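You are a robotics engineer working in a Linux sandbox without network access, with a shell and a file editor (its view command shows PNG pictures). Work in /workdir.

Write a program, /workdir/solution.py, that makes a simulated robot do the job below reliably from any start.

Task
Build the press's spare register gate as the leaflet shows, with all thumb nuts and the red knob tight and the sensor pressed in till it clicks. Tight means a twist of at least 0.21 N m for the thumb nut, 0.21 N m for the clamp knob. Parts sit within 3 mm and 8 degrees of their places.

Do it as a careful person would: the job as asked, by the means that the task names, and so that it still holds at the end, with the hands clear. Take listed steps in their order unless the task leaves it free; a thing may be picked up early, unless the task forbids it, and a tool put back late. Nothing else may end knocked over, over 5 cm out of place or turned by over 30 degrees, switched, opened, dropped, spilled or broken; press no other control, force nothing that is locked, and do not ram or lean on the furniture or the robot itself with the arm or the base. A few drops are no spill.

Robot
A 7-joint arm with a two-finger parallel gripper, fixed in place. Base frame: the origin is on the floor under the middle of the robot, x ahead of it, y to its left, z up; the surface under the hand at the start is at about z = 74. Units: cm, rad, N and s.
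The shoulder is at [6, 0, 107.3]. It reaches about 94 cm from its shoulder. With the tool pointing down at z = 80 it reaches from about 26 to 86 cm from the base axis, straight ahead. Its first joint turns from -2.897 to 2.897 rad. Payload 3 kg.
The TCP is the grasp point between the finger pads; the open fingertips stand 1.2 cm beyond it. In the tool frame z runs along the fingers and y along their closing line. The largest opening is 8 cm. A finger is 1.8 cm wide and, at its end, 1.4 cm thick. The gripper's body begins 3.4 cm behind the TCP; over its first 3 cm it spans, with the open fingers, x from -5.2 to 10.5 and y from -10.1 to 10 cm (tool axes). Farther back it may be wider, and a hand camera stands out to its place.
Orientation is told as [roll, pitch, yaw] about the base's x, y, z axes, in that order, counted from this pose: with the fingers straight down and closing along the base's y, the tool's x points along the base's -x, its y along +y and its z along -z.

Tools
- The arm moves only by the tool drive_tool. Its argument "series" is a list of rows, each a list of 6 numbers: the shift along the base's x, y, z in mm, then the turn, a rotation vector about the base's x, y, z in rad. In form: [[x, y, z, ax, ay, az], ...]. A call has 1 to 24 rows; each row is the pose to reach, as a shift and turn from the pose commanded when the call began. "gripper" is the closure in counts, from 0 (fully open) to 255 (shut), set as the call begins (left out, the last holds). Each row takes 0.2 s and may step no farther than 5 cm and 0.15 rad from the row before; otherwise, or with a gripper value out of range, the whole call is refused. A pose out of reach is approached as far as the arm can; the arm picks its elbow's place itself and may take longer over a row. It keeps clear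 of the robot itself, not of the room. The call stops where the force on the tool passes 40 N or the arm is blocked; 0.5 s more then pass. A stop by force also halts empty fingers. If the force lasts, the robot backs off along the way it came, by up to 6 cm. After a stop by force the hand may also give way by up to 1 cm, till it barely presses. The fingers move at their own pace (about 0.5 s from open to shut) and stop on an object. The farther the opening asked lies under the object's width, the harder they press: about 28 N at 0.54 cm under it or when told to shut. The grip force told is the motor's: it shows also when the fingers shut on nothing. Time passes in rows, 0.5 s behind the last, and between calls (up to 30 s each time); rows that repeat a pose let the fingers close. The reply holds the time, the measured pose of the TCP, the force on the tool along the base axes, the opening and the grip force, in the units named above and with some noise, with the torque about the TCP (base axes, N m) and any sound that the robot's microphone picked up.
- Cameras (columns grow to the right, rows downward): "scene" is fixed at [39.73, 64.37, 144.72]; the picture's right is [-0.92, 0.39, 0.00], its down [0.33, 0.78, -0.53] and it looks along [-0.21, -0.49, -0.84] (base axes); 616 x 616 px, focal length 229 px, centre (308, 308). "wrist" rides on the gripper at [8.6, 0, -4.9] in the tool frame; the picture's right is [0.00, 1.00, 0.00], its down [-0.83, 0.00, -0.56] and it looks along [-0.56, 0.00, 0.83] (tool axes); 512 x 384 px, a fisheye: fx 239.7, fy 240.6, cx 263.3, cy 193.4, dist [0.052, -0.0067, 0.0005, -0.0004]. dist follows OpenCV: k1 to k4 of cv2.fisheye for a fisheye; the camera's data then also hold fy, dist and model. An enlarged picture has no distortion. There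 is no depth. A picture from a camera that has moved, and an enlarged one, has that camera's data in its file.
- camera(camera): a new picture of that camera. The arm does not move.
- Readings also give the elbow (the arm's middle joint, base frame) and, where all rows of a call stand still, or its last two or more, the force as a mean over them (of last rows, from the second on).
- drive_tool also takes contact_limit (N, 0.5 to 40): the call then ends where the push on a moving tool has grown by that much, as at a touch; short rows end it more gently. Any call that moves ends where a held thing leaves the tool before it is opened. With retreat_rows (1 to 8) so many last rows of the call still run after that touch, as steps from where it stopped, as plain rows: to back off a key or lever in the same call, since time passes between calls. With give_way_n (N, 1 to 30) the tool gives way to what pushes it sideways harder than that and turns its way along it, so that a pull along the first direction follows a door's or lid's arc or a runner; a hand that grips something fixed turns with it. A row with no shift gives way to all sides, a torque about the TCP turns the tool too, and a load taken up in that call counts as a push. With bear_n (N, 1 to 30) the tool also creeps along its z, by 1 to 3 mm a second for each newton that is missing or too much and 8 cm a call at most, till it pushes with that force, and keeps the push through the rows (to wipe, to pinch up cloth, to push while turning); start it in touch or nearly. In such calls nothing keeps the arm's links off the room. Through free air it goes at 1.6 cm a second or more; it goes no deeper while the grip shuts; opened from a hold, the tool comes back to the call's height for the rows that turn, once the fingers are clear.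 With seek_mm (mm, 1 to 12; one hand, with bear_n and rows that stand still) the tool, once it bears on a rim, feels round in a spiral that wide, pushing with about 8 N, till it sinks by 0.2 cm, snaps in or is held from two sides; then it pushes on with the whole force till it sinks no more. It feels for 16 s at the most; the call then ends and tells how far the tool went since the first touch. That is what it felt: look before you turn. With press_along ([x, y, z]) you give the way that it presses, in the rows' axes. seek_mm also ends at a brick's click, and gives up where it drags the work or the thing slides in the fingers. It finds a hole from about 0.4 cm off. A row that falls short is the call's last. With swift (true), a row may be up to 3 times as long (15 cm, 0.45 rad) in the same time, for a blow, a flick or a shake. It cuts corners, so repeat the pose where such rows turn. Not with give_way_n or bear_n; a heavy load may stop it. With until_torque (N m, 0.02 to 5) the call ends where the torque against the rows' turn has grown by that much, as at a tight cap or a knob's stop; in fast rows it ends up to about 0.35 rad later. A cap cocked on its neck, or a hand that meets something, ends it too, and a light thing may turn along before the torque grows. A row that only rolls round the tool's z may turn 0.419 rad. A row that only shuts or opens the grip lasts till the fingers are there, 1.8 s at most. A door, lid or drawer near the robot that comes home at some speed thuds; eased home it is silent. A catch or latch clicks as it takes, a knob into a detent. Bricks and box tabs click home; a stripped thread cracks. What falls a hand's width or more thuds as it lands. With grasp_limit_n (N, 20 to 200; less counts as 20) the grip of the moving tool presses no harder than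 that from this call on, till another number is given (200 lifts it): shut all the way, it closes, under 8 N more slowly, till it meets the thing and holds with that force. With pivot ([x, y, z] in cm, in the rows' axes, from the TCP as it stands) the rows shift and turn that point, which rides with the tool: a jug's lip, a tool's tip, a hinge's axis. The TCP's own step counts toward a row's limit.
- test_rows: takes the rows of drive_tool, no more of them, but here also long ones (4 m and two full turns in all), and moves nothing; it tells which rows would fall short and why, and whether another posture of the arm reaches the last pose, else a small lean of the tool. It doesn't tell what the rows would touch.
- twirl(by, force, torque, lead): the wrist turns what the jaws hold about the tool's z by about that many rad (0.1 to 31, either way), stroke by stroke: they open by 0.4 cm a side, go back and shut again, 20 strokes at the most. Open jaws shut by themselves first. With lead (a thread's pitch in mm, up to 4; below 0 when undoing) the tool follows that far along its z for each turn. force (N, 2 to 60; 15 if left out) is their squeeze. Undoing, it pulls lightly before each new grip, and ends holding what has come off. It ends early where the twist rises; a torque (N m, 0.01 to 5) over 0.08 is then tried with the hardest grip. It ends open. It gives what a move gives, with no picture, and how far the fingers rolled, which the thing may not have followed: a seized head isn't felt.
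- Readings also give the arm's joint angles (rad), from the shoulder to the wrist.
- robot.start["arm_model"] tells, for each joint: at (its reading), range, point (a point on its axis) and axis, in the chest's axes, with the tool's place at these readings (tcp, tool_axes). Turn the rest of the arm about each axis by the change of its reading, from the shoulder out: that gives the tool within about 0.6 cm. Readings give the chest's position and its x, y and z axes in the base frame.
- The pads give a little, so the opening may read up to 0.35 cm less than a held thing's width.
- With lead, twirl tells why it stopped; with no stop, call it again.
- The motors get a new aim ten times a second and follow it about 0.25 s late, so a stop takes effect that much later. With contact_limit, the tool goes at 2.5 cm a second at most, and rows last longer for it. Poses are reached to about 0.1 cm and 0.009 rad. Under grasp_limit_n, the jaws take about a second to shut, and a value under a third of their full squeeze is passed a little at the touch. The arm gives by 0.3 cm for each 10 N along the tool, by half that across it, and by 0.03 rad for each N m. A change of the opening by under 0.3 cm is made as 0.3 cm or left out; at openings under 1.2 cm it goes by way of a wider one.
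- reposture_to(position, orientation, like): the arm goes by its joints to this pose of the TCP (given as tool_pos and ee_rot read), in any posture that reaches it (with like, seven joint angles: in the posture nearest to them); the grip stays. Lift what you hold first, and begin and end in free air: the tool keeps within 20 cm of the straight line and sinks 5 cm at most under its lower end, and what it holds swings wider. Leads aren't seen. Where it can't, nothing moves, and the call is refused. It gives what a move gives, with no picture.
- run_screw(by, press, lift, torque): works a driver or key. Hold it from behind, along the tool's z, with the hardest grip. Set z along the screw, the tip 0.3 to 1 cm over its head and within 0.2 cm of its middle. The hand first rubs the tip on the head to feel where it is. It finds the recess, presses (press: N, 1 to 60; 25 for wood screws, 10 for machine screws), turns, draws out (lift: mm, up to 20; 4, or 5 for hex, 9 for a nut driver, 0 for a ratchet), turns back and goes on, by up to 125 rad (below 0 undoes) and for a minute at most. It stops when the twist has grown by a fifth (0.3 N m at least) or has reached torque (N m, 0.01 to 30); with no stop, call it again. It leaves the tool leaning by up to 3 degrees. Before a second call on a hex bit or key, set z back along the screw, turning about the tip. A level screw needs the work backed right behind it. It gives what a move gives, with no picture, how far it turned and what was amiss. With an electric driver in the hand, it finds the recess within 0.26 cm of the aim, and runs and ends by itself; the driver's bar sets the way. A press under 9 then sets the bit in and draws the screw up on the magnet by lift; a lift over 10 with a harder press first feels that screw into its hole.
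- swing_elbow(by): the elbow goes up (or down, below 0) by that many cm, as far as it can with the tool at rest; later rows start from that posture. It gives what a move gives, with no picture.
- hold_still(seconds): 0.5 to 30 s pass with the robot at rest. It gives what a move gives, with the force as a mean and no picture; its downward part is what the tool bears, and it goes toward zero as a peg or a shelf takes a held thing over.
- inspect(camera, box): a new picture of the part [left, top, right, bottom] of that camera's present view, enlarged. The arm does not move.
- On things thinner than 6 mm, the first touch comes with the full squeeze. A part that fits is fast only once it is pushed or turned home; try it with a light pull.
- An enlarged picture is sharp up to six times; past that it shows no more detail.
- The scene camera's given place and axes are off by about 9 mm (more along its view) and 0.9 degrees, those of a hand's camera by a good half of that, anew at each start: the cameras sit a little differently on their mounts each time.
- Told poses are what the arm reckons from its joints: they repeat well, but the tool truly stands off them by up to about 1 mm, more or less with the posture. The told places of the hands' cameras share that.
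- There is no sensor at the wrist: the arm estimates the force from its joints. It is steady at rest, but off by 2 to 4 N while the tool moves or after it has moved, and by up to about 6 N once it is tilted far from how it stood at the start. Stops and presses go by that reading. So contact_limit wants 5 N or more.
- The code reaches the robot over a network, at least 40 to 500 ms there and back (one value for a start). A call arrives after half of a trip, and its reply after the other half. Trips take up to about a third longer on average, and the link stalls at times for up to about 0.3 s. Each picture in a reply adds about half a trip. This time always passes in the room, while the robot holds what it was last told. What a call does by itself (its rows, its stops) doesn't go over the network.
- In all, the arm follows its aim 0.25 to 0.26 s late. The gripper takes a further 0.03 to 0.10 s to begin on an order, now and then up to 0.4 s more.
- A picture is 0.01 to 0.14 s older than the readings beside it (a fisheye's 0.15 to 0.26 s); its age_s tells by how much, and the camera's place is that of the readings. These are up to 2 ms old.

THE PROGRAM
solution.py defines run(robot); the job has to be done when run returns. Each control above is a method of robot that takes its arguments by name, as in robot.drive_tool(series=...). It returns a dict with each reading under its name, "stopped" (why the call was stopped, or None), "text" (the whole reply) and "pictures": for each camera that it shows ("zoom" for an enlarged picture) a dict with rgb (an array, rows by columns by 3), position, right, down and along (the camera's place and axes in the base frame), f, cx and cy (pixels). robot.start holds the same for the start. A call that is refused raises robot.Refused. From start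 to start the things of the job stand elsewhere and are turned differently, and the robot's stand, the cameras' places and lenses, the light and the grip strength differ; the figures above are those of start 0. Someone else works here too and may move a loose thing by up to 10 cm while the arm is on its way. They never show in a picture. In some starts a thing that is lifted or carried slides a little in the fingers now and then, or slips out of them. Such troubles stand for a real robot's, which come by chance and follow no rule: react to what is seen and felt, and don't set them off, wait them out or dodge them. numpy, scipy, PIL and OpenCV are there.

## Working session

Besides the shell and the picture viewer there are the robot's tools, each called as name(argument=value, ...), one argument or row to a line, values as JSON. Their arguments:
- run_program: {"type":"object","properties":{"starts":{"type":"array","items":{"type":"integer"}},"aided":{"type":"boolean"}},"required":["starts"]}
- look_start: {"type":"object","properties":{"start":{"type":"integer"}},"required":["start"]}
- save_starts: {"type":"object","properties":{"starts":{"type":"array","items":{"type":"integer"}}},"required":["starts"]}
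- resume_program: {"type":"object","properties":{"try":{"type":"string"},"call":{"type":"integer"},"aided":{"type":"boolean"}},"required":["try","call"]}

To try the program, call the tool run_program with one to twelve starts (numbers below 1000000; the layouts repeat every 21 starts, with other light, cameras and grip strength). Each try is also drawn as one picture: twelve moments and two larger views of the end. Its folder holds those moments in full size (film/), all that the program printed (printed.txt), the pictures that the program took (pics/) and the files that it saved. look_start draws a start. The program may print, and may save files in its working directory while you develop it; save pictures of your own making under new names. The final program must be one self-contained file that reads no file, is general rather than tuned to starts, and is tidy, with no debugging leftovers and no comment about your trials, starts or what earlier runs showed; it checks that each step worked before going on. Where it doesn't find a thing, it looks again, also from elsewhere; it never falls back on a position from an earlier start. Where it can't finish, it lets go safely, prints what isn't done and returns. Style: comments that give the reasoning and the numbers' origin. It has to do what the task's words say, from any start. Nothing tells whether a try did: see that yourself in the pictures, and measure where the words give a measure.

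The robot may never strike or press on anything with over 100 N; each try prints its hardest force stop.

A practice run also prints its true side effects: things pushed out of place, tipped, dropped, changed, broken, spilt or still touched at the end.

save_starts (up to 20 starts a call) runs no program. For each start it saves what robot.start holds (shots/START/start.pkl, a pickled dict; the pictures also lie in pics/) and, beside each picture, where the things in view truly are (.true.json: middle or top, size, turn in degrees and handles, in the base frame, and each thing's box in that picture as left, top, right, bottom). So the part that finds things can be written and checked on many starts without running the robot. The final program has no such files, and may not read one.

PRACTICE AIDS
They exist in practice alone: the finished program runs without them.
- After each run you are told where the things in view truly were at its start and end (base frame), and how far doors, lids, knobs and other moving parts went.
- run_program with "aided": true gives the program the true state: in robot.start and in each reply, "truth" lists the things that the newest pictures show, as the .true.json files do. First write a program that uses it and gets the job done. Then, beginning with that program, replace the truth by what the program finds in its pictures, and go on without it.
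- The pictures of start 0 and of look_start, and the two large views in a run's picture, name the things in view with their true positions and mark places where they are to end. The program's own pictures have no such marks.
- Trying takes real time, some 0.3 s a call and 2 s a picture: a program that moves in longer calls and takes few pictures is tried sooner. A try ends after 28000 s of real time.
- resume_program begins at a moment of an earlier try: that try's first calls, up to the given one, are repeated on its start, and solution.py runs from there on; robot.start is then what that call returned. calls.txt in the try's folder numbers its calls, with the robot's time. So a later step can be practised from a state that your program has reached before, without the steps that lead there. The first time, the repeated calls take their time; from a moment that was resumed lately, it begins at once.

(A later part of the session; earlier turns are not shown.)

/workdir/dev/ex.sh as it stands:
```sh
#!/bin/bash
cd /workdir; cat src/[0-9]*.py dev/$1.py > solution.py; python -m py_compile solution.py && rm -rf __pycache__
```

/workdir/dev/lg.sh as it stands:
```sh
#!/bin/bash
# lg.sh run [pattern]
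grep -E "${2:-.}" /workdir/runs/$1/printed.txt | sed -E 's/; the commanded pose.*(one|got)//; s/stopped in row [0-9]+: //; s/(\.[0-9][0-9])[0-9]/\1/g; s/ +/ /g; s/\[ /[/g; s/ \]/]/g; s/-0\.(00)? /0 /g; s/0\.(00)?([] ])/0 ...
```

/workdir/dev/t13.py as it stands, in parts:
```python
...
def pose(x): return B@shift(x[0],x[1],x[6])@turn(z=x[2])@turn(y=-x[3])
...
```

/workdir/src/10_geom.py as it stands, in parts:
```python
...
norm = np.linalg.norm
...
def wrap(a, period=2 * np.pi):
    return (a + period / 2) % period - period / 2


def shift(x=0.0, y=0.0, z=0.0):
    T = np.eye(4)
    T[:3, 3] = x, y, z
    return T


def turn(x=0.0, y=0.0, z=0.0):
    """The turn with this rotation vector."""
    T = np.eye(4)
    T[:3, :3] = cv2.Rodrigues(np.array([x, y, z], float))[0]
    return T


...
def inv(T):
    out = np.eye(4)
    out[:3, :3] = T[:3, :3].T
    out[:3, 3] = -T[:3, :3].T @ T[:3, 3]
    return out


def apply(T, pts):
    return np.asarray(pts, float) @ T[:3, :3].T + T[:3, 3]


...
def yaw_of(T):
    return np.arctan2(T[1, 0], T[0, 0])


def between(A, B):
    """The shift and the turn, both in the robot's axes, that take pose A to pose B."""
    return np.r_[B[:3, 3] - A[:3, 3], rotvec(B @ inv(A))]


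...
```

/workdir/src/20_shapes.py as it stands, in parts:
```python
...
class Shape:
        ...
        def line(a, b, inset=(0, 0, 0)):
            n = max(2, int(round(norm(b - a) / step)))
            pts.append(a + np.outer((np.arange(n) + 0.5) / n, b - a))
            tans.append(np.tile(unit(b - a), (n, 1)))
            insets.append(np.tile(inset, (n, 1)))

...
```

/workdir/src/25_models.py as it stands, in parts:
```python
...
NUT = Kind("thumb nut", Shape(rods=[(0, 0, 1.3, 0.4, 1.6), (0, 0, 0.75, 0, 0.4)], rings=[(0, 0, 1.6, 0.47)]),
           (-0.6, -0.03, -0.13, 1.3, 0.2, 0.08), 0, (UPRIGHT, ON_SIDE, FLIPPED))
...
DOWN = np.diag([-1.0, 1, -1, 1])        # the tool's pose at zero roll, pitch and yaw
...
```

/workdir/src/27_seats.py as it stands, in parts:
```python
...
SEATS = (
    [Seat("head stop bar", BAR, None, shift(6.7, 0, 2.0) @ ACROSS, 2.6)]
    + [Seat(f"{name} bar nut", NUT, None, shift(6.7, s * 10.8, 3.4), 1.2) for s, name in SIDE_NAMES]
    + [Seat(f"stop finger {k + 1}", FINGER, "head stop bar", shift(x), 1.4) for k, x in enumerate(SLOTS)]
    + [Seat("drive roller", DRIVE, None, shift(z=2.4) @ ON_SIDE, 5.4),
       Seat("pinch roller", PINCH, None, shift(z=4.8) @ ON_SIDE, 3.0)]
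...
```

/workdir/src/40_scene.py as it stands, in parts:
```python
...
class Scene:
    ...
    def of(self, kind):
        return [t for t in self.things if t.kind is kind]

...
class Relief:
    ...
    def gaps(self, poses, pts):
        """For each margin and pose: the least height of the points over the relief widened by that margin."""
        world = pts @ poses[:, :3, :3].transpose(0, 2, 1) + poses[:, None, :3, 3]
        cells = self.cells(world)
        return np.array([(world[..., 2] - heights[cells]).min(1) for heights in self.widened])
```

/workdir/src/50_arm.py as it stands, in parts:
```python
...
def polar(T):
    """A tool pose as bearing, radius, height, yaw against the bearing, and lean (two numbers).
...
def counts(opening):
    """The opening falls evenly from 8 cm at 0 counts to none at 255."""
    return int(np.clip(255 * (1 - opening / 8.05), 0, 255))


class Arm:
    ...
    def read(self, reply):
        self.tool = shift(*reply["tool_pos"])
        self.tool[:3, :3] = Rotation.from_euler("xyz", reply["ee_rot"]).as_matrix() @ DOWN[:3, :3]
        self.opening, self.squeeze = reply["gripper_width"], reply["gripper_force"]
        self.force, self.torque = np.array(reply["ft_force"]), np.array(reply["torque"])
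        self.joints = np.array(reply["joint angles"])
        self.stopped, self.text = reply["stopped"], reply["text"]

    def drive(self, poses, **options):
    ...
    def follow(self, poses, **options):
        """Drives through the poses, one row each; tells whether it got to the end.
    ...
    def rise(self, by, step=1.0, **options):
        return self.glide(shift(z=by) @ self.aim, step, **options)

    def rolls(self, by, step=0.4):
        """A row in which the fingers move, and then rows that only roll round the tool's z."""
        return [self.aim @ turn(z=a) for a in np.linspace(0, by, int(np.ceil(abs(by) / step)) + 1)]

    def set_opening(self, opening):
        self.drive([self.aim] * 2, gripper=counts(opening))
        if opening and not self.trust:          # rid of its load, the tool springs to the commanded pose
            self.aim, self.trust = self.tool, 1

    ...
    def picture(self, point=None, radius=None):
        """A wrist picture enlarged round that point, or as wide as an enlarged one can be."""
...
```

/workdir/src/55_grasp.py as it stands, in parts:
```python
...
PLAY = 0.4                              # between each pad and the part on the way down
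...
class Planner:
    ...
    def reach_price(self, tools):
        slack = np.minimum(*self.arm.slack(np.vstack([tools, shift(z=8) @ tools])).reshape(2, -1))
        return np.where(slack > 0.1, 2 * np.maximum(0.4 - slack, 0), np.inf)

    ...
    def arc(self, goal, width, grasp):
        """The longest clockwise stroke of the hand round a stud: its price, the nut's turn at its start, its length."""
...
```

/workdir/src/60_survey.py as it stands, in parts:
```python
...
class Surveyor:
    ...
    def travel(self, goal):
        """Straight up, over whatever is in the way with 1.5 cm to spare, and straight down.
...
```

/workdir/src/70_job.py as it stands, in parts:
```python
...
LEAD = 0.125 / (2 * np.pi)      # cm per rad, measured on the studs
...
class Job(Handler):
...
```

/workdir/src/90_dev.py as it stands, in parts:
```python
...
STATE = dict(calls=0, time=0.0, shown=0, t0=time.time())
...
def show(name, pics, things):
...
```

```bash
cd /workdir; dev/lg.sh 019_start8 "." 170 | grep -v -E "far |down None|carrier" | sed -n '1,/review/p' | sed -E 's/^\[([0-9]+) [0-9]+s\]/\1/; s/the torque grew by the amount/TQ/' | head -150
```

```text
397 ===== left spring real 454s
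397 plan pinch spring .21 [6.66 10 75.03] pitch 0 False
402 near .95 [-.07 -.05 .07 0 0 0] low .07 T[.01 .05 -.11] 0
404 shut 1.5 1.6 [1.2 -.3 -.6] 38.3
406 in hand .98 [0 .01 .03] 0 1.5 T[-.01 .01 -.1] 0
408 in hand .98 [0 0 0] .0 1.5 T[-.04 -.04 -.14] 1
411 lowered True [.01 .03 .07 0 0 0] [.8 -.9 3.3]
414 sits left spring .96 .88 [.02 -.10 -.01] [.01 0 0] T[.06 -.01 -.03] 0
414 ===== right spring real 482s
414 plan pinch spring .68 [36.05 16.56 75.03] pitch 15.00 False
419 near .99 [.01 .01 .06 0 0 -0] low .06 T[-.07 -.08 -.09] 0
421 shut 1.5 1.6 [.2 .6 .6] 38.9
423 in hand .97 [0 .01 .01] 0 1.5 T[-.02 -.11 -.06] 0
425 in hand .97 [0 0 0] -.0 1.5 T[.05 -.02 -.17] 0
428 lowered False [.01 .01 .10 0 0 0] [.8 -.7 .1]
431 sits right spring .91 .87 [0 .01 .04] [0 0 -0] T[.03 -.04 -.05] 0
431 ===== bridge bar real 506s
431 plan bridge bar .35 [18.41 64.38 74.64] pitch .08 False
436 near .92 [-.03 0 -.01 0 0 -0] low -.01 T[.02 .01 -.02] 0
438 shut 6.37 6.4 [.1 -.7 -1.1] 38.5
440 in hand .93 [.02 0 .06] 0 6.37 T[.01 -.07 -.09] 0
442 in hand .90 [.04 0 -0] 0 6.37 T[0 -.05 -.05] 0
445 lowered True [0 .04 .03 0 0 -0] [-.4 -.3 1.7]
448 sits bridge bar .92 .79 [0 -.11 -.02] [0 0 -0] T[-.02 -.03 -.01] 0
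448 ===== left bridge nut real 531s
448 plan thumb nut .76 [24.94 3.47 74.85] pitch 0 False
453 near .81 [.04 -.06 .11 0 0 -0] low .12 
455 shut 2.69 2.8 [1. -.1 -.6] 37.9
457 in hand .69 [0 .01 -.05] 0 2.69 
459 in hand .74 [.01 0 -0] .0 2.69 
462 lowered False [0 .02 .01 0 0 0] [2.1 -.3 1.3]
466 sits left bridge nut .74 .79 [-.1 -.06 .81] [0 0 0] 
476 sits left bridge nut .76 .72 [.01 -.02 .54] [0 0 -0] 
485 sits left bridge nut .81 .69 [.03 -.04 .23] [0 0 -0] 
501 sits left bridge nut .77 .70 [-.01 -.04 .07] [0 0 -0] 
503 stroke .66 the torque g [.7 .1 -.4] [.09 .04 .03] 2.67 False
504 open [.14 .2 .02]
505 sits left bridge nut .78 .77 [-.01 -.04 .07] [0 0 -0] 
507 stroke .08 the torque g [-.1 -2.7 3.3] [.21 .26 .14] 2.67 False
508 open [.05 -.06 .08]
509 sits left bridge nut .77 .76 [-.01 -.04 .07] [0 0 -0] 
511 stroke .08 the torque g [.3 -1.5 1.6] [.23 .14 .07] 2.67 False
512 open [.01 .08 .01] 36.7 3.0
513 ===== right bridge nut real 647s
513 plan thumb nut .52 [79.24 38.04 74.83] pitch 14.99 [44.15 17.37 74.02]
518 near .71 [-.13 0 .12 0 0 -0] low .11 
520 shut 2.67 2.8 [1.7 -.3 -.4] 38.2
522 in hand .78 [-.03 .01 .02] 0 2.67 
524 in hand .71 [-.04 0 0] 0 2.67 
525 set down the force on the tool changed by as much as was asked [.08 .01 .10 0 0 0]
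527 plan thumb nut .38 [44.15 17.37 74.82] pitch .0 False
532 near .74 [.02 .12 .07 0 0 -0] low .05 
534 shut 2.65 2.8 [.2 .6 0] 38.4
536 in hand .72 [.01 .01 .02] 0 2.65 
538 in hand .75 [0 0 -0] 0 2.65 
541 lowered False [.02 .01 -.02 0 0 -0] [.1 -.5 -.4]
545 sits right bridge nut .74 .76 [-.02 .03 .80] [0 0 -0] 
555 sits right bridge nut .75 .69 [.02 0 .50] [0 0 -0] 
564 sits right bridge nut .73 .76 [0 -.04 .27] [0 0 -0] 
577 stroke 1.97 the torque [.8 -.1 .3] [.25 .3 -.04] 2.65 False
578 open [.2 .18 .07]
579 sits right bridge nut .80 .78 [.01 -.01 .07] [0 0 0] 
581 stroke .44 the torque g [1.2 2. -.2] [-.04 .23 -.03] 2.65 False
582 open [.18 .18 .09]
583 sits right bridge nut .80 .76 [.05 -.02 .09] [0 0 -0] 
585 stroke 1.01 the torque [0 -.5 .7] [-.05 .33 .16] 2.67 False
586 open [.02 .13 .06] 37.10 3.0
587 ===== sheet sensor real 797s
587 plan sheet sensor 1.02 [47.24 25.93 75.15] pitch 30 [39.96 18.79 75.12]
593 near .73 [.10 -.09 .03 0 0 .02] low .04 T[-.05 0 -.08] 91
595 shut 2.05 2.2 [.8 .2 1.2] 38.0
597 in hand .71 [0 .02 0] 0 2.05 T[-.04 -.08 -.09] 91
599 in hand .84 [.09 .01 -.37] .05 2.05 T[-.14 -.1 .27] 90
601 in hand .80 [0 0 -.01] 0 2.05 T[-.14 -.13 .28] 88
604 plan sheet sensor 2.12 [42.74 18.79 75.12] pitch 45.0 False
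609 near .77 [.05 -.12 -.01 0 0 -0] low -.01 T[-.1 -.07 -.02] 91
611 shut 2.07 2.2 [1.3 .1 1.7] 38.2
613 in hand .76 [-.01 .03 0] 0 2.07 T[-.08 -.06 -.03] 91
616 in hand .79 [0 0 -0] 0 2.07 T[0 -.08 -.03] 1
619 lowered False [-.02 0 1.82 0 0 -0] [4.2 -1. -1.]
620 in hand .77 [0 0 -0] 0 2.07 T[.05 -.04 -.03] 1
621 sought [-.02 0 -.83 0 0 0] [2.2 -.5 .1]
624 sits sheet sensor .74 .92 [.06 .09 .16] [.01 -.01 0] T[-.01 -.16 -.06] 0
627 pressed [0 .07 .11 0 0 -0] [1.3 -.9 -.5] time: 1091.7
tool_pos: [34.46, 41.53, 89.98]
ee_rot: [.00, .00, 1.30]
ft_force: [1.3, -.9, -.5]
torque: [.21, .24, .06]
gripper_width: .0
gripper_force: 29.6
joint angles: [-.02, .27, .97, 2.36, -.36, .66, -.07]
elbow: [19.11, 6.49, 136.49]
joints allow a turn about the tool's z of: [2.26, -4.01]
chest position: [.02, -.01, 107.29]
chest axes: [[1.0, .0, -.001], [.0, 1.0, .0], [.001, .0, 1.0]]
heard: snap
the force on the tool changed by as much as was asked
629 sits sheet sensor .93 .82 [0 -.05 -.10] [0 0 -0] T[.06 -.01 .11] 0
629 ===== jogger pad real 870s
629 plan jogger pad .44 [56.37 1.55 75.13] pitch 15.00 False
634 near .97 [.01 0 .04 0 0 -0] low .02 T[-.09 -.05 -.07] 0
636 shut 1.75 1.8 [1.2 0 -.6] 38.1
638 in hand .95 [.01 .01 .02] 0 1.75 T[-.03 -.05 -.08] 0
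641 in hand .98 [.01 0 0] 0 1.75 T[.04 -.05 -.11] 0
644 lowered True [.04 .01 0 0 0 0] [1.4 -.2 1.2]
647 sits jogger pad .94 .95 [-.05 -.05 .01] [0 0 0] T[0 -.06 -.06] 0
647 ===== side guide real 897s
647 plan side guide .74 [56.74 21.02 74.70] pitch 0 False
652 near .92 [0 -.05 -.02 0 0 -0] low -.05 T[-.14 .03 .02] 0
654 shut 2.37 2.4 [1. -.4 .3] 38.3
656 in hand .95 [.02 .02 .08] 0 2.37 T[-.15 .02 -.03] 0
658 in hand .93 [.02 .01 -.03] 0 2.37 T[-.04 -.18 -.04] 0
661 lowered False [-.07 -.05 2.42 0 0 -0] [.9 -.9 -2.1]
662 in hand .94 [0 0 -0] .0 2.37 T[-.11 -.22 -.02] 0
663 sought it [.05 .14 -.11 0 0 -.02] [1.6 -2.9 1.4]
666 sits side guide .94 .81 [.07 .07 .01] [0 0 -.02] T[-.02 -.04 -.04] 0
666 ===== clamp knob real 941s
666 plan clamp knob 1.20 [52.88 13.68 74.84] pitch 0 False
671 near .74 [.09 .04 -.09 0 0 0] low -.09 T[-.18 -.12 .06] 0
673 shut 3.04 3.2 [.6 -.3 -.2] 38.5
675 in hand .75 [.04 .02 .02] 0 3.04 T[-.18 -.15 .01] 0
677 in hand .85 [.07 0 -.04] 0 3.04 T[.03 -.31 .09] 1
680 lowered False [.03 .10 .11 0 0 0] [.9 1.5 .5]
684 sits clamp knob .80 .89 [.21 .02 .53] [0 0 0] T[-.2 -.14 .04] 0
706 sits clamp knob .79 .91 [0 .23 .34] [0 0 0] T[.02 -.35 .02] 0
732 sits clamp knob .89 .91 [-.02 .24 .16] [0 0 0] T[.04 -.36 .11] 0
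763 sits clamp knob .90 .91 [0 .22 .04] [0 0 0] T[.01 -.33 .02] 0
786 stroke .49 the torque g [0 -.2 -.2] [.07 -.05 -.15] 3.1 False
787 open [.14 .19 .01]
788 sits clamp knob .86 .93 [0 .20 -.07] [0 0 0] T[.02 -.32 .05] 0
793 stroke .29 the torque g [1.4 .9 -1.4] [-.07 .15 -.21] 3.04 False
794 open [.15 .12 .14]
795 sits clamp knob .81 .93 [0 .2 -.08] [0 0 0] T[.01 -.31 .06] 0
797 stroke .03 the torque g [1. 1.1 -1.6] [-.01 .38 -.16] 3.1 False
798 open [.04 .08 .03]
799 sits clamp knob .82 .91 [0 .19 -.07] [0 0 0] T[.01 -.31 .05] 0
801 stroke .03 the torque g [1.7 .4 -.9] [.1 .44 -.24] 3.1 False
802 open [.17 .07 -.01] 4.11 1.0
803 ===== review real 1210s
```

View /workdir/runs/019_start8/film.png

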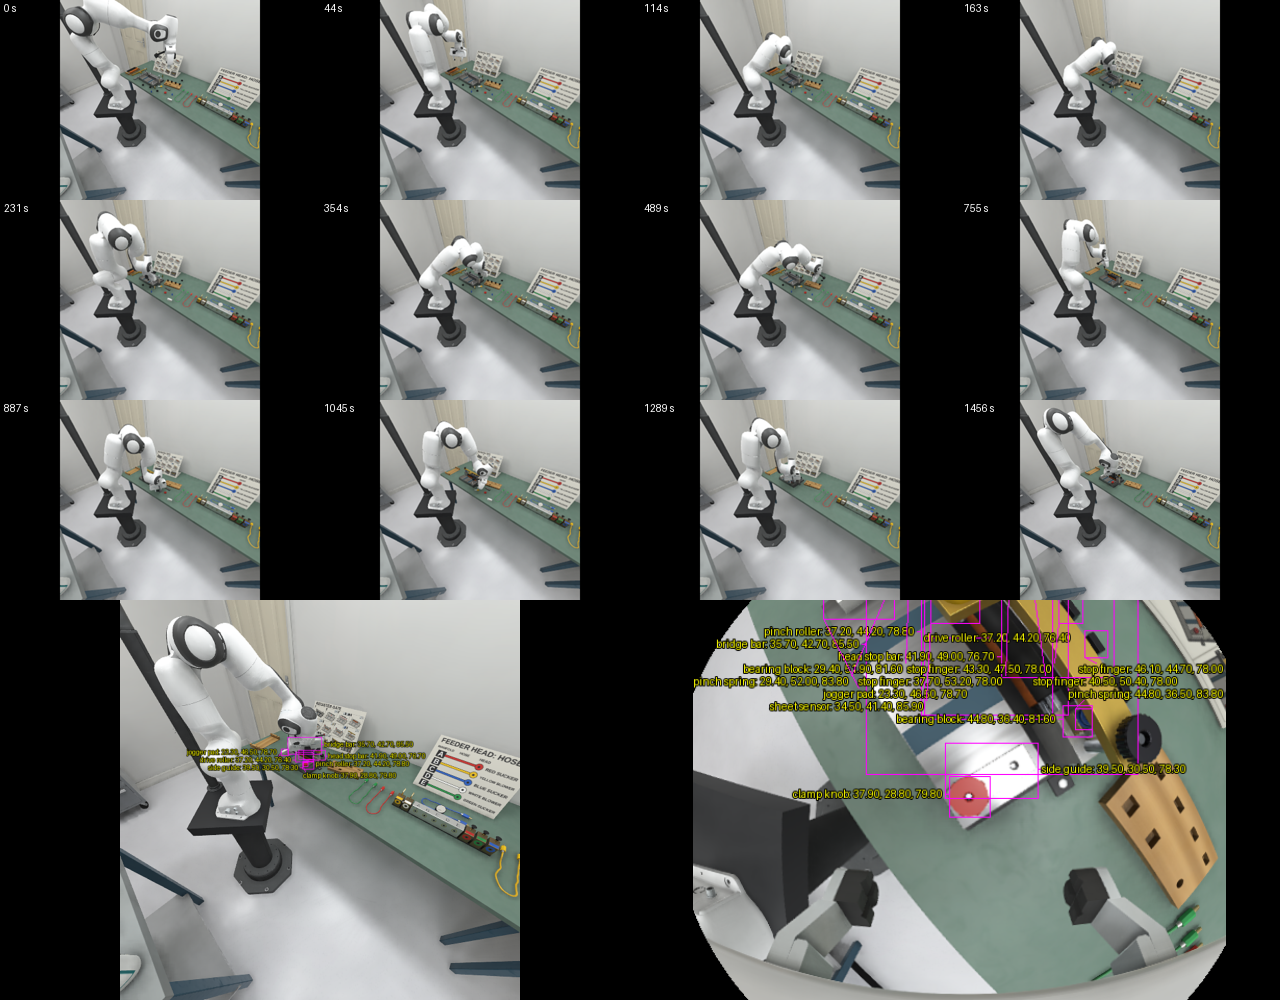

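```bash
cd /workdir; cat > dev/e20.py <<'E'
def _run(robot):
    job = Job(robot); arm = job.arm
    for seat in SEATS[1:3]:
        thing, goal = job.built[seat.name], job.goal(seat)
        grasp = shift(z=1.55) @ DOWN
        price, spin, stroke = Planner(arm, job.scene, thing).arc(goal, 2.8, grasp)
        start = goal @ spin @ grasp
        arm.set_opening(3.6); job.travel(start)
        def rd(tag):
            arm.read(robot.hold_still(seconds=0.6)); print(tag, round(yaw_of(inv(start) @ arm.tool), 3), arm.torque[2], end=" | ")
        print("\n", seat.name, stroke)
        rd("arrived")
        arm.drive(arm.rolls(0.15, 0.05)); rd("fwd")
        arm.drive(arm.rolls(-0.15, 0.05)); rd("back")
        arm.drive(arm.rolls(0.05, 0.05)); rd("fwd")
        show("before", [arm.picture(thing.middle, 2.5)], [])
        arm.set_opening(0); rd("shut")
        for k in range(12):
            arm.drive([arm.aim @ turn(z=0.03)]); rd("")
        arm.set_opening(3.6); rd("open")
        arm.follow(line(arm.aim, start @ turn(z=0.05), 1) + [start @ turn(z=0.05)] * 2)
        show("after", [arm.picture(thing.middle, 2.5)], [])
        for lim in (0.35, 0.35):
            arm.follow(line(arm.aim, start, 1) + [start] * 2); arm.set_opening(0); rd("\nshut")
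            arm.drive(arm.rolls(0.6, 0.05), until_torque=lim); print(arm.stopped, arm.torque[2], end=" "); rd("")
            arm.set_opening(3.6); rd("open")
        arm.rise(3)
E
dev/ex.sh e20
```

```text
(no output)
```

resume_program(
  try="018_start8",
  call=397,
)

```text
start 8: the program ran to its end; ended at 640 s after 0 calls; force stops 0; side effects: none; picture: runs/020_start8/film.png
truly, at the start (base frame, cm): drive roller middle [8.2, 66.6, 76.6], turned 49.0 degrees; pinch roller middle [3.7, 70.5, 76.6], turned 49.0 degrees; bridge bar middle [18.4, 64.4, 74.6], turned 44.0 degrees; head stop bar middle [19.8, 53.3, 74.7], turned 46.0 degrees; stop finger middle [58.7, 35.8, 76.6], turned -32.0 degrees; stop finger middle [63.5, 32.8, 76.6], turned -32.0 degrees; stop finger middle [68.2, 29.8, 76.6], turned -32.0 degrees; stop finger middle [73.0, 26.8, 76.6], turned -32.0 degrees; bearing block middle [52.5, 49.1, 76.2], turned -140.0 degrees; pinch spring middle [60.6, 10.0, 75.0], turned -93.0 degrees; bearing block middle [40.4, 22.8, 76.2], turned 22.0 degrees; pinch spring middle [36.0, 16.5, 75.0], turned 40.0 degrees; side guide middle [56.6, 21.0, 74.7], turned 42.0 degrees; jogger pad middle [56.3, 1.5, 75.1], turned 57.0 degrees; clamp knob middle [52.8, 13.6, 74.8], turned -150.0 degrees; sheet sensor middle [47.3, 25.9, 75.1], turned 0.0 degrees
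truly, at the end (base frame, cm): drive roller middle [37.2, 44.2, 76.4], turned -45.0 degrees; pinch roller middle [37.2, 44.2, 78.8], turned -45.0 degrees; bridge bar middle [18.4, 64.4, 74.6], turned 44.0 degrees; head stop bar middle [41.9, 49.0, 76.7], turned -45.0 degrees; stop finger middle [46.1, 44.7, 78.0], turned -45.0 degrees; stop finger middle [43.3, 47.5, 78.0], turned -45.0 degrees; stop finger middle [37.7, 53.2, 78.0], turned -45.0 degrees; bearing block middle [44.8, 36.4, 81.6], turned -135.0 degrees; pinch spring middle [36.0, 16.5, 75.0], turned 40.0 degrees; side guide middle [56.6, 21.0, 74.7], turned 42.0 degrees; jogger pad middle [56.3, 1.5, 75.1], turned 57.0 degrees; clamp knob middle [52.8, 13.6, 74.8], turned -150.0 degrees; sheet sensor middle [47.3, 25.9, 75.1], turned 0.0 degrees; thumb nut middle [49.5, 41.3, 78.2], turned -107.0 degrees; thumb nut middle [24.9, 30.4, 74.8], turned -100.0 degrees; thumb nut middle [79.1, 38.0, 74.8], turned 18.0 degrees
Traceback (most recent call last):
  File "solution.py", line 1869, in run
    _run(robot)
    ~~~~^^^^^^^
  File "solution.py", line 1882, in _run
    start = goal @ spin @ grasp
            ~~~~~^~~~~~
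ValueError: matmul: Input operand 1 does not have enough dimensions (has 0, gufunc core with signature (n?,k),(k,m?)->(n?,m?) requires 1)

real 2s
```

```bash
cd /workdir; python - <<'E'
s=open('dev/e20.py').read()
s=s.replace("price, spin, stroke = Planner(arm, job.scene, thing).arc(goal, 2.8, grasp)\n        start = goal @ spin @ grasp","""pl = Planner(arm, job.scene, thing); A = np.arange(3.5, -1.95, -0.1); T = np.array([goal @ turn(z=a - polar(goal @ grasp)[3]) @ grasp for a in A])
        g = np.minimum(pl.gaps(goal, T, 3.6)[0], 1); g[pl.reach_price(T) == np.inf] = -9; print(g.round(1))
        k = max(range(len(A) - 5), key=lambda k: g[k:k + 6].min()); stroke = g[k:k + 6].min()
        if stroke < 0.05: continue
        start = T[k]""")
s=s.replace('show("before", [arm.picture(thing.middle, 2.5)], [])','yaw()').replace('show("after", [arm.picture(thing.middle, 2.5)], [])','yaw()')
s=s.replace('        print("\\n", seat','''        def yaw():
            show("nut", [arm.picture(thing.middle, 2.5)], []); print("YAW", [(t["centre"], t["yaw"]) for t in STATE.get("truth", []) if t["name"] == "thumb nut"])
        print("\\n", seat''')
s=s.replace("        arm.rise(3)","        yaw(); arm.rise(3)").replace("arm.rolls(0.6, 0.05)","arm.rolls(0.5, 0.05)")
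open('dev/e20.py','w').write(s)
E
dev/ex.sh e20
```

```text
(no output)
```

resume_program(
  try="018_start8",
  call=397,
  aided=true,
)

```text
start 8: the program ran to its end; ended at 706 s after 56 calls; force stops 0; side effects: none; picture: runs/021_start8/film.png
truly, at the start (base frame, cm): drive roller middle [8.2, 66.6, 76.6], turned 49.0 degrees; pinch roller middle [3.7, 70.5, 76.6], turned 49.0 degrees; bridge bar middle [18.4, 64.4, 74.6], turned 44.0 degrees; head stop bar middle [19.8, 53.3, 74.7], turned 46.0 degrees; stop finger middle [58.7, 35.8, 76.6], turned -32.0 degrees; stop finger middle [63.5, 32.8, 76.6], turned -32.0 degrees; stop finger middle [68.2, 29.8, 76.6], turned -32.0 degrees; stop finger middle [73.0, 26.8, 76.6], turned -32.0 degrees; bearing block middle [52.5, 49.1, 76.2], turned -140.0 degrees; pinch spring middle [60.6, 10.0, 75.0], turned -93.0 degrees; bearing block middle [40.4, 22.8, 76.2], turned 22.0 degrees; pinch spring middle [36.0, 16.5, 75.0], turned 40.0 degrees; side guide middle [56.6, 21.0, 74.7], turned 42.0 degrees; jogger pad middle [56.3, 1.5, 75.1], turned 57.0 degrees; clamp knob middle [52.8, 13.6, 74.8], turned -150.0 degrees; sheet sensor middle [47.3, 25.9, 75.1], turned 0.0 degrees
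truly, at the end (base frame, cm): drive roller middle [37.2, 44.2, 76.4], turned -45.0 degrees; pinch roller middle [37.2, 44.2, 78.8], turned -45.0 degrees; bridge bar middle [18.4, 64.4, 74.6], turned 44.0 degrees; head stop bar middle [41.9, 49.0, 76.7], turned -45.0 degrees; stop finger middle [46.1, 44.7, 78.0], turned -45.0 degrees; stop finger middle [43.3, 47.5, 78.0], turned -45.0 degrees; stop finger middle [40.5, 50.4, 78.0], turned -46.0 degrees; stop finger middle [37.7, 53.2, 78.0], turned -45.0 degrees; bearing block middle [29.4, 52.0, 81.6], turned -135.0 degrees; side guide middle [56.6, 21.0, 74.7], turned 42.0 degrees; jogger pad middle [56.3, 1.5, 75.1], turned 57.0 degrees; clamp knob middle [52.8, 13.6, 74.8], turned -150.0 degrees; sheet sensor middle [47.3, 25.9, 75.1], turned 0.0 degrees; thumb nut middle [24.9, 30.4, 74.8], turned -100.0 degrees; thumb nut middle [79.1, 38.0, 74.8], turned 18.0 degrees; thumb nut middle [34.2, 56.6, 78.2], turned -169.0 degrees
[-0.7  0.3  0.3 -0.4 -0.4 -0.4 -0.4 -0.4 -0.4 -0.4 -0.4  0.3  0.3  0.3  0.3  0.3  0.3  0.3 -0.7 -0.7 -1.8 -3.1 -3.1 -5.2 -5.2 -5.2 -5.2 -5.2 -5.2 -5.2 -3.1 -0.7  0.3  0.3 -0.4 -0.4 -0.4 -0.4 -0.4 -3.9 -3.9 -3.9 -3.9
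 -3.9 -3.9 -1.4  0.3  0.3  0.3 -0.5 -0.7 -1.8 -1.8 -3.1 -5.2]

 left bar nut 0.2614864029132491
arrived 0.003 0.05 | fwd 0.149 0.08 | back 0.003 0.04 | fwd 0.054 0.08 | YAW [([49.5, 41.3, 78.2], -107.0), ([24.9, 30.4, 74.8], -100.0), ([79.1, 38.0, 74.8], 18.0)]
shut 0.051 0.16 |  0.077 0.25 |  0.107 0.33 |  0.14 0.24 |  0.171 0.22 |  0.197 0.3 |  0.232 0.2 |  0.262 0.05 |  0.29 0.08 |  0.323 -0.05 |  0.354 -0.08 |  0.384 -0.11 |  0.414 0.04 | open 0.414 0.01 | YAW [([49.5, 41.3, 78.2], -107.0), ([24.9, 30.4, 74.8], -100.0), ([79.1, 38.0, 74.8], 18.0)]

shut -0.003 0.25 | stopped in row 4: the torque grew by the amount asked; the commanded pose is now the measured one 0.16  0.03 0.33 | open 0.039 0.2 | 
shut -0.007 0.32 | None 0.46  0.492 0.26 | open 0.492 0.07 | YAW [([49.5, 41.3, 78.2], -107.0), ([24.9, 30.4, 74.8], -100.0), ([79.1, 38.0, 74.8], 18.0)]
[-0.3 -0.3 -0.3 -0.3 -0.3 -0.3 -0.3 -0.3  0.3  0.3  0.3 -3.1 -3.1 -5.2 -5.2 -5.2 -5.2 -5.2 -5.2 -5.2 -3.1 -1.7 -1.7 -0.6 -0.6  0.3  0.3  0.3  0.3 -3.9 -3.9 -3.9 -3.9 -3.9 -3.9 -0.3 -0.3 -0.3 -0.3  0.3  0.3  0.3 -0.7
 -3.1 -5.2 -5.2 -5.2 -5.2 -5.2 -5.2 -5.2 -3.1 -3.  -1.7 -1.7]
real 87s
```

```bash
cd /workdir; cat > dev/e21.py <<'E'
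def tighten(self, seat):
    arm, thing, goal = self.arm, self.built[seat.name], self.goal(seat)
    width = 2.8; grasp = shift(z=1.55) @ DOWN
    price, spin, stroke = Planner(arm, self.scene, thing).arc(goal, width, grasp)
    start, height = goal @ spin @ grasp, max(thing.pose[2, 3] - goal[2, 3], 0)
    def yaw():
        arm.picture(thing.middle, 2.5)
        t = min([t for t in STATE["truth"] if t["name"] == "thumb nut"], key=lambda t: norm(t["centre"] - thing.middle), default=None)
        return t and t["yaw"]
    def back():
        arm.follow(arm.rolls(polar(arm.aim)[3] - polar(start)[3]) + [shift(z=height) @ start], gripper=counts(width + 2 * PLAY))
    print("stroke", stroke, arm.squeeze)
    while height > 0.17:
        back(); arm.drive(arm.rolls(stroke), gripper=255, until_torque=0.35); height -= LEAD * stroke
    # coarse until it lags, then fine
    for k in range(30):
        back(); y0 = yaw(); b = arm.torque[2]; arm.set_opening(0); out = []; lag = 0
        for j in range(int(min(stroke, 1.2) / 0.1)):
            arm.drive([arm.aim @ turn(z=0.1)]); out.append((round(arm.torque[2] - b, 2), wrap(yaw() - y0, 360)))
        print(y0, *[f"{a:.2f}/{c:.0f}" for a, c in out]); height = max(height - LEAD * 1.2, 0.08)
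        if abs(out[-1][1]) < 3: break
    for step in (0.1, 0.2, 0.4, 0.4):
        for lim in (0.3, 0.35, 0.45, 0.6):
            back(); before = arm.tool; b = arm.torque[2]
            arm.drive(arm.rolls(min(stroke, 1.2), step), gripper=255, until_torque=lim)
            print(f"step {step} lim {lim}: {bool(arm.stopped)} {abs(between(before, arm.tool)[5]):.2f} {arm.torque[2] - b:.2f} yaw {yaw()} {'heard' in arm.text and arm.text}")
    arm.set_opening(3.6); arm.rise(3); raise SystemExit
Job.tighten = tighten
E
dev/ex.sh e21
```

```text
(no output)
```

run_program(
  starts=[0,2],
  aided=true,
)

```text
start 0: the program ran to its end; ended at 221 s after 107 calls; force stops 0; side effects: gate nut3 is still touched; picture: runs/022_start0/film.png
truly, at the start (base frame, cm): drive roller middle [12.2, 78.8, 76.6], turned 38.0 degrees; pinch roller middle [8.5, 83.5, 76.6], turned 38.0 degrees; bridge bar middle [15.6, 69.2, 74.6], turned 46.0 degrees; head stop bar middle [24.2, 66.4, 74.7], turned 50.0 degrees; stop finger middle [61.7, 41.8, 76.6], turned -51.0 degrees; stop finger middle [65.2, 37.5, 76.6], turned -51.0 degrees; stop finger middle [68.7, 33.1, 76.6], turned -51.0 degrees; stop finger middle [72.2, 28.8, 76.6], turned -51.0 degrees; bearing block middle [73.8, 51.4, 76.2], turned -135.0 degrees; pinch spring middle [52.4, 20.3, 75.0], turned -118.0 degrees; bearing block middle [51.5, 25.5, 76.2], turned -133.0 degrees; pinch spring middle [63.9, 47.6, 75.0], turned -110.0 degrees; side guide middle [23.4, 38.6, 74.7], turned 129.0 degrees; jogger pad middle [34.4, 26.4, 75.1], turned 46.0 degrees; clamp knob middle [49.6, 15.3, 74.8], turned -62.0 degrees; sheet sensor middle [74.7, 40.8, 75.1], turned 176.0 degrees
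truly, at the end (base frame, cm): drive roller middle [12.2, 78.8, 76.6], turned 38.0 degrees; pinch roller middle [8.5, 83.5, 76.6], turned 38.0 degrees; bridge bar middle [15.6, 69.2, 74.6], turned 46.0 degrees; head stop bar middle [41.9, 56.1, 76.7], turned -45.0 degrees; stop finger middle [61.7, 41.8, 76.6], turned -51.0 degrees; stop finger middle [65.2, 37.5, 76.6], turned -51.0 degrees; stop finger middle [68.7, 33.1, 76.6], turned -51.0 degrees; stop finger middle [72.2, 28.8, 76.6], turned -51.0 degrees; bearing block middle [73.8, 51.4, 76.2], turned -135.0 degrees; pinch spring middle [52.4, 20.3, 75.0], turned -118.0 degrees; bearing block middle [51.5, 25.5, 76.2], turned -133.0 degrees; pinch spring middle [63.9, 47.6, 75.0], turned -110.0 degrees; side guide middle [23.4, 38.6, 74.7], turned 129.0 degrees; jogger pad middle [34.4, 26.4, 75.1], turned 46.0 degrees; clamp knob middle [49.6, 15.3, 74.8], turned -62.0 degrees; sheet sensor middle [74.7, 40.8, 75.1], turned 176.0 degrees
0.878
[26 46s] found thumb nut [ -4.351 -22.409   0.017] [-0. -0.  1.] 0.847
[26 46s] found thumb nut [-13.885 -19.461   0.007] [-0.  0.  1.] 0.801
[26 46s] ===== head stop bar real 71s
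[26 46s] plan head stop bar 2.369 [24.231 66.332 74.753] pitch 14.999 False
[29 75s] far 1.0 [-0.053  0.05   0.023 -0.     0.    -0.001]
[31 77s] near 1.0 [-0.063  0.081  0.029 -0.002  0.002 -0.001] low 0.058 T[ 0.03 -0.01 -0.08] 0
[32 80s] down None [ 0.043  0.018 -0.002  0.001 -0.001 -0.004] [3.1 0.  0.6]
[33 82s] shut 2.77 2.8 [ 2.7 -0.2  0.3] 27.9
[35 83s] in hand 0.969 [ 0.015  0.026 -0.001] -0.001 2.77 T[ 0.06  0.01 -0.09] 0
[37 89s] in hand 0.948 [ 0.008  0.003 -0.012] -0.001 2.77 T[-0.09 -0.01 -0.11] 0
[38 89s] carrier 0.807 [0.089 0.034 0.084] [ 0.     0.001 -0.001]
[40 94s] lowered True [-0.018  0.053  0.026  0.004 -0.001  0.001] [ 1.2 -0.6  2.2]
[43 97s] sits head stop bar 0.896 0.891 [0.084 0.072 0.077] [-0.001  0.001  0.   ] T[-0.07  0.02 -0.07] 0
[43 97s] ===== left bar nut real 112s
[43 97s] plan thumb nut 0.799 [49.88  32.334 74.81 ] pitch 0.001 False
[46 102s] far 0.877 [-0.004 -0.023  0.042 -0.    -0.    -0.   ]
[48 104s] near 0.755 [-0.032 -0.016  0.099 -0.    -0.    -0.   ] low 0.113 
[49 107s] down None [-0.007  0.012  0.022 -0.005 -0.002 -0.   ] [1.2 0.7 1.6]
[50 108s] shut 2.71 2.8 [0.9 0.7 1.8] 28.5
[52 110s] in hand 0.807 [-0.025  0.018 -0.003] 0.006 2.71 
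[55 121s] in hand 0.756 [-0.03   0.001  0.012] 0.002 2.71 
[56 121s] carrier 0.798 [0.033 0.01  0.044] [ 0.001 -0.     0.001]
[58 124s] lowered True [-0.01   0.048 -0.008 -0.001  0.002  0.   ] [1.5 0.4 0.2]
[62 129s] sits left bar nut 0.793 0.807 [ 0.087 -0.035  0.838] [ 0.005 -0.009  0.001] 
stroke 1.7000000000000002 0.1
Traceback (most recent call last):
  File "solution.py", line 1869, in run
    _run(robot)
    ~~~~^^^^^^^
  File "solution.py", line 1777, in run
    job.build()
    ~~~~~~~~~^^
  File "solution.py", line 1769, in build
    self.persist(seat)
    ~~~~~~~~~~~~^^^^^^
  File "solution.py", line 1748, in persist
    return self.install(seat)
           ~~~~~~~~~~~~^^^^^^
  File "solution.py", line 1711, in install
    self.tighten(seat)
    ~~~~~~~~~~~~^^^^^^
  File "solution.py", line 1894, in tighten
    arm.drive([arm.aim @ turn(z=0.1)]); out.append((round(arm.torque[2] - b, 2), wrap(yaw() - y0, 360)))
                                                                                      ~~~~~~^~~~
TypeError: unsupported operand type(s) for -: 'NoneType' and 'NoneType'

real 249s

start 2: the program ran to its end; ended at 414 s after 326 calls; force stops 0; side effects: none; picture: runs/022_start2/film.png
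truly, at the start (base frame, cm): drive roller middle [50.8, 60.5, 76.6], turned 4.0 degrees; pinch roller middle [50.4, 66.5, 76.6], turned 4.0 degrees; bridge bar middle [55.8, 52.5, 74.6], turned 0.0 degrees; head stop bar middle [59.6, 44.8, 74.7], turned -6.0 degrees; stop finger middle [66.7, 1.8, 76.6], turned -86.0 degrees; stop finger middle [67.1, -3.8, 76.6], turned -86.0 degrees; stop finger middle [67.4, -9.4, 76.6], turned -86.0 degrees; stop finger middle [67.8, -15.0, 76.6], turned -86.0 degrees; bearing block middle [39.1, 9.9, 76.2], turned -26.0 degrees; pinch spring middle [52.5, -15.2, 75.0], turned 171.0 degrees; bearing block middle [54.6, 2.9, 76.2], turned 12.0 degrees; side guide middle [84.0, -2.7, 74.7], turned 175.0 degrees; jogger pad middle [40.1, 14.6, 75.1], turned -110.0 degrees; clamp knob middle [54.6, -3.5, 74.8], turned 157.0 degrees; sheet sensor middle [65.7, 6.1, 75.1], turned 166.0 degrees; thumb nut middle [48.6, 5.8, 74.8], turned -160.0 degrees
truly, at the end (base frame, cm): drive roller middle [50.8, 60.5, 76.6], turned 4.0 degrees; pinch roller middle [50.4, 66.5, 76.6], turned 4.0 degrees; bridge bar middle [55.8, 52.5, 74.6], turned 0.0 degrees; head stop bar middle [64.3, 25.0, 76.7], turned -90.0 degrees; stop finger middle [66.7, 1.8, 76.6], turned -86.0 degrees; stop finger middle [67.1, -3.8, 76.6], turned -86.0 degrees; stop finger middle [67.4, -9.4, 76.6], turned -86.0 degrees; stop finger middle [67.8, -15.0, 76.6], turned -86.0 degrees; bearing block middle [39.1, 9.9, 76.2], turned -26.0 degrees; pinch spring middle [52.5, -15.2, 75.0], turned 171.0 degrees; bearing block middle [54.6, 2.9, 76.2], turned 12.0 degrees; side guide middle [84.0, -2.7, 74.7], turned 175.0 degrees; jogger pad middle [40.1, 14.6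, 75.1], turned -110.0 degrees; clamp knob middle [54.6, -3.5, 74.8], turned 157.0 degrees; sheet sensor middle [65.7, 6.1, 75.1], turned 166.0 degrees; thumb nut middle [64.2, 35.8, 78.2], turned -55.0 degrees
   0.   ]
[66 139s] lowered False [ 0.031 -0.017  0.035  0.002  0.003 -0.001] [ 0.4 -0.3 -1.2]
[69 142s] sits head stop bar 0.897 0.884 [0.072 0.008 0.065] [ 0.001  0.001 -0.   ] T[ 0.01 -0.01 -0.04] 0
[69 142s] ===== left bar nut real 151s
[69 142s] plan thumb nut 0.789 [48.623  5.754 74.786] pitch 0.002 False
[72 147s] far 0.744 [-0.01   0.018  0.025  0.    -0.    -0.   ]
[74 149s] near 0.725 [-0.012 -0.002  0.076 -0.    -0.001 -0.   ] low 0.083 T[-0.01  0.05 -0.06] 0
[75 151s] down None [ 0.051 -0.003  0.008 -0.002 -0.003  0.   ] [1.5 1.1 1. ]
[76 153s] shut 2.72 2.8 [1.8 0.4 0.9] 27.5
[78 154s] in hand 0.693 [-0.002  0.011 -0.017] -0.001 2.72 T[-0.01  0.1  -0.09] 1
[81 162s] in hand 0.748 [-0.001 -0.002  0.003] -0.0 2.72 T[-0.07 -0.01 -0.03] 0
[82 162s] carrier 0.806 [-0.01  0.01  0.04] [0.    0.    0.003]
[84 165s] lowered False [ 0.032 -0.017 -0.06  -0.004  0.003 -0.001] [ 1.8 -0.6  2.2]
[88 170s] sits left bar nut 0.765 0.801 [ 0.011 -0.073  0.787] [-0.003 -0.002  0.003] T[-0.03  0.07 -0.07] 0
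stroke 1.7000000000000002 0.1
-150.0 -0.05/-6 -0.05/-12 -0.01/-17 -0.02/-23 -0.22/-29 -0.15/-35 -0.08/-40 0.00/-46 0.11/-52 0.17/-58 0.20/-63
147.0 0.09/-6 -0.02/-12 0.09/-17 0.05/-23 -0.13/-29 -0.22/-34 -0.20/-40 -0.13/-46 -0.03/-52 -0.06/-58 0.01/-63
84.0 0.06/-6 -0.01/-12 -0.07/-18 0.00/-23 0.00/-29 -0.02/-35 0.00/-41 0.13/-46 0.18/-52 0.22/-58 0.20/-63
21.0 -0.13/-6 -0.15/-12 -0.10/-18 0.01/-23 0.03/-29 0.14/-35 0.03/-40 -0.15/-47 0.00/-52 0.12/-58 0.01/-63
-42.0 0.33/-5 0.12/-6 0.15/-6 0.06/-6 -0.03/-6 0.29/-6 0.31/-7 0.20/-7 0.23/-7 0.30/-7 0.39/-7
-49.0 0.22/0 0.30/0 0.13/-1 -0.02/-1 0.03/-1 0.09/-1 0.05/-1 -0.03/-1 0.10/-1 -0.02/-1 0.08/-1
step 0.1 lim 0.3: True 0.10 0.37 yaw -50.0 False
step 0.1 lim 0.35: False 1.19 0.25 yaw -51.0 False
step 0.1 lim 0.45: True 0.64 0.14 yaw -51.0 False
step 0.1 lim 0.6: False 1.19 0.35 yaw -52.0 False
step 0.2 lim 0.3: True 0.15 -0.17 yaw -52.0 False
step 0.2 lim 0.35: True 0.20 0.18 yaw -52.0 False
step 0.2 lim 0.45: False 1.19 0.22 yaw -52.0 False
step 0.2 lim 0.6: False 1.19 0.33 yaw -53.0 False
step 0.4 lim 0.3: True 0.28 0.08 yaw -53.0 False
step 0.4 lim 0.35: True 0.25 0.17 yaw -53.0 False
step 0.4 lim 0.45: False 1.20 0.00 yaw -54.0 False
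step 0.4 lim 0.6: False 1.20 0.32 yaw -55.0 False
step 0.4 lim 0.3: False 1.20 0.01 yaw -55.0 False
step 0.4 lim 0.35: True 0.32 0.14 yaw -55.0 False
step 0.4 lim 0.45: True 0.32 -0.23 yaw -54.0 False
step 0.4 lim 0.6: False 1.20 0.28 yaw -55.0 False
[326 414s] exit
real 541s
```

```bash
cd /workdir; sed -n '199,205p' runs/022_start2/calls.txt; echo /workdir/runs/022_start2/state069.pkl > dev/resume.txt; cat > dev/e22.py <<'E'
def _run(robot):
    job = Job(robot); arm = job.arm; arm.read(robot.hold_still(seconds=0.5)); arm.aim, arm.trust = arm.tool, 0
    seat = SEATS[1]; goal = job.goal(seat); mid = apply(goal, (0, 0, .8)); width = 2.8; grasp = shift(z=1.55) @ DOWN
    th = min(job.scene.of(NUT), key=lambda t: norm(t.middle - (48.6, 5.8, 74.8)))
    price, spin, stroke = Planner(arm, job.scene, th).arc(goal, width, grasp)
    start = shift(z=0.08) @ goal @ spin @ grasp
    def yaw():
        arm.picture(mid, 2.5)
        return min([t for t in STATE["truth"] if t["name"] == "thumb nut"], key=lambda t: norm(t["centre"] - mid))["yaw"]
    def back(a=0):
        arm.follow(arm.rolls(polar(arm.aim)[3] - polar(start)[3] + a) + [start @ turn(z=a)], gripper=counts(width + 2 * PLAY))
    for tq in (0.25, 0.25, 0.25, 0.25, 0.3, 0.35, 0.45):
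        back(0.6); y = yaw(); before = arm.tool
        r = robot.twirl(by=0.5, force=25, torque=tq, lead=1.25); arm.read(r); arm.aim, arm.trust = arm.tool, 0
        print(tq, y, "->", yaw(), between(before, arm.tool)[[2, 5]], r["stopped"], "|", r["text"].split("]]")[-1].replace("\n", " ")[:260])
    for k in range(5):
        back(); before = arm.tool
        arm.drive(arm.rolls(stroke), gripper=255, until_torque=0.35)
        print(bool(arm.stopped), round(abs(between(before, arm.tool)[5]), 2), yaw())
    arm.set_opening(3.6); arm.rise(3)
E
dev/ex.sh e22
```

```text
199 300.4 s inspect
200 301.3 s drive_tool
201 301.4 s inspect
202 303.3 s drive_tool
203 303.4 s inspect
204 304.8 s drive_tool
205 305.6 s drive_tool
```

resume_program(
  try="022_start2",
  call=201,
  aided=true,
)

```text
start 2: the program ran to its end; ended at 390 s after 46 calls; force stops 0; side effects: none; picture: runs/023_start2/film.png
truly, at the start (base frame, cm): drive roller middle [50.8, 60.5, 76.6], turned 4.0 degrees; pinch roller middle [50.4, 66.5, 76.6], turned 4.0 degrees; bridge bar middle [55.8, 52.5, 74.6], turned 0.0 degrees; head stop bar middle [59.6, 44.8, 74.7], turned -6.0 degrees; stop finger middle [66.7, 1.8, 76.6], turned -86.0 degrees; stop finger middle [67.1, -3.8, 76.6], turned -86.0 degrees; stop finger middle [67.4, -9.4, 76.6], turned -86.0 degrees; stop finger middle [67.8, -15.0, 76.6], turned -86.0 degrees; bearing block middle [39.1, 9.9, 76.2], turned -26.0 degrees; pinch spring middle [52.5, -15.2, 75.0], turned 171.0 degrees; bearing block middle [54.6, 2.9, 76.2], turned 12.0 degrees; side guide middle [84.0, -2.7, 74.7], turned 175.0 degrees; jogger pad middle [40.1, 14.6, 75.1], turned -110.0 degrees; clamp knob middle [54.6, -3.5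, 74.8], turned 157.0 degrees; sheet sensor middle [65.7, 6.1, 75.1], turned 166.0 degrees; thumb nut middle [48.6, 5.8, 74.8], turned -160.0 degrees
truly, at the end (base frame, cm): drive roller middle [50.8, 60.5, 76.6], turned 4.0 degrees; pinch roller middle [50.4, 66.5, 76.6], turned 4.0 degrees; bridge bar middle [55.8, 52.5, 74.6], turned 0.0 degrees; head stop bar middle [64.3, 25.0, 76.7], turned -90.0 degrees; stop finger middle [66.7, 1.8, 76.6], turned -86.0 degrees; stop finger middle [67.1, -3.8, 76.6], turned -86.0 degrees; stop finger middle [67.4, -9.4, 76.6], turned -86.0 degrees; stop finger middle [67.8, -15.0, 76.6], turned -86.0 degrees; bearing block middle [39.1, 9.9, 76.2], turned -26.0 degrees; pinch spring middle [52.5, -15.2, 75.0], turned 171.0 degrees; bearing block middle [54.6, 2.9, 76.2], turned 12.0 degrees; side guide middle [84.0, -2.7, 74.7], turned 175.0 degrees; jogger pad middle [40.1, 14.6, 75.1], turned -110.0 degrees; clamp knob middle [54.6, -3.5, 74.8], turned 157.0 degrees; sheet sensor middle [65.7, 6.1, 75.1], turned 166.0 degrees; thumb nut middle [64.2, 35.8, 78.2], turned -49.0 degrees
0.25 21.0 -> -8.0 [ 0.    -0.503] None |  fingers rolled: 0.506 strokes: 1
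0.25 -8.0 -> -36.0 [ 0.02  -0.496] None |  fingers rolled: 0.506 strokes: 1
0.25 -36.0 -> -44.0 [ 0.02  -0.406] the twist at the wrist rose to the torque asked for |  fingers rolled: 0.279 strokes: 2 stopped: the twist at the wrist rose to the torque asked for
0.25 -44.0 -> -48.0 [ 0.02  -0.481] the twist at the wrist rose to the torque asked for |  fingers rolled: 0.297 strokes: 2 stopped: the twist at the wrist rose to the torque asked for
0.3 -48.0 -> -48.0 [-0.08  -0.502] None |  fingers rolled: 0.506 strokes: 1
0.35 -48.0 -> -48.0 [-0.02  -0.504] None |  fingers rolled: 0.506 strokes: 1
0.45 -48.0 -> -48.0 [-0.01  -0.504] None |  fingers rolled: 0.506 strokes: 1
True 0.12 -49.0
True 0.12 -49.0
True 0.14 -50.0
True 0.18 -48.0
True 0.69 -49.0
real 260s
```

```bash
cd /workdir/runs/019_start8; python - <<'E'
from PIL import Image
import numpy as np
L=lambda f,k=0:np.array(Image.open(f))[:,512*k:512*k+512]
ims=[L('v671_take.jpg',1),L('v677_hand.jpg'),L('v799_sits.jpg'),L('v593_take.jpg',1),L('v599_hand.jpg'),L('v624_sits.jpg')]
Image.fromarray(np.vstack([np.hstack(ims[:3]),np.hstack(ims[3:])])).save('/workdir/view/a.png')
E
```

```text
(no output)
```

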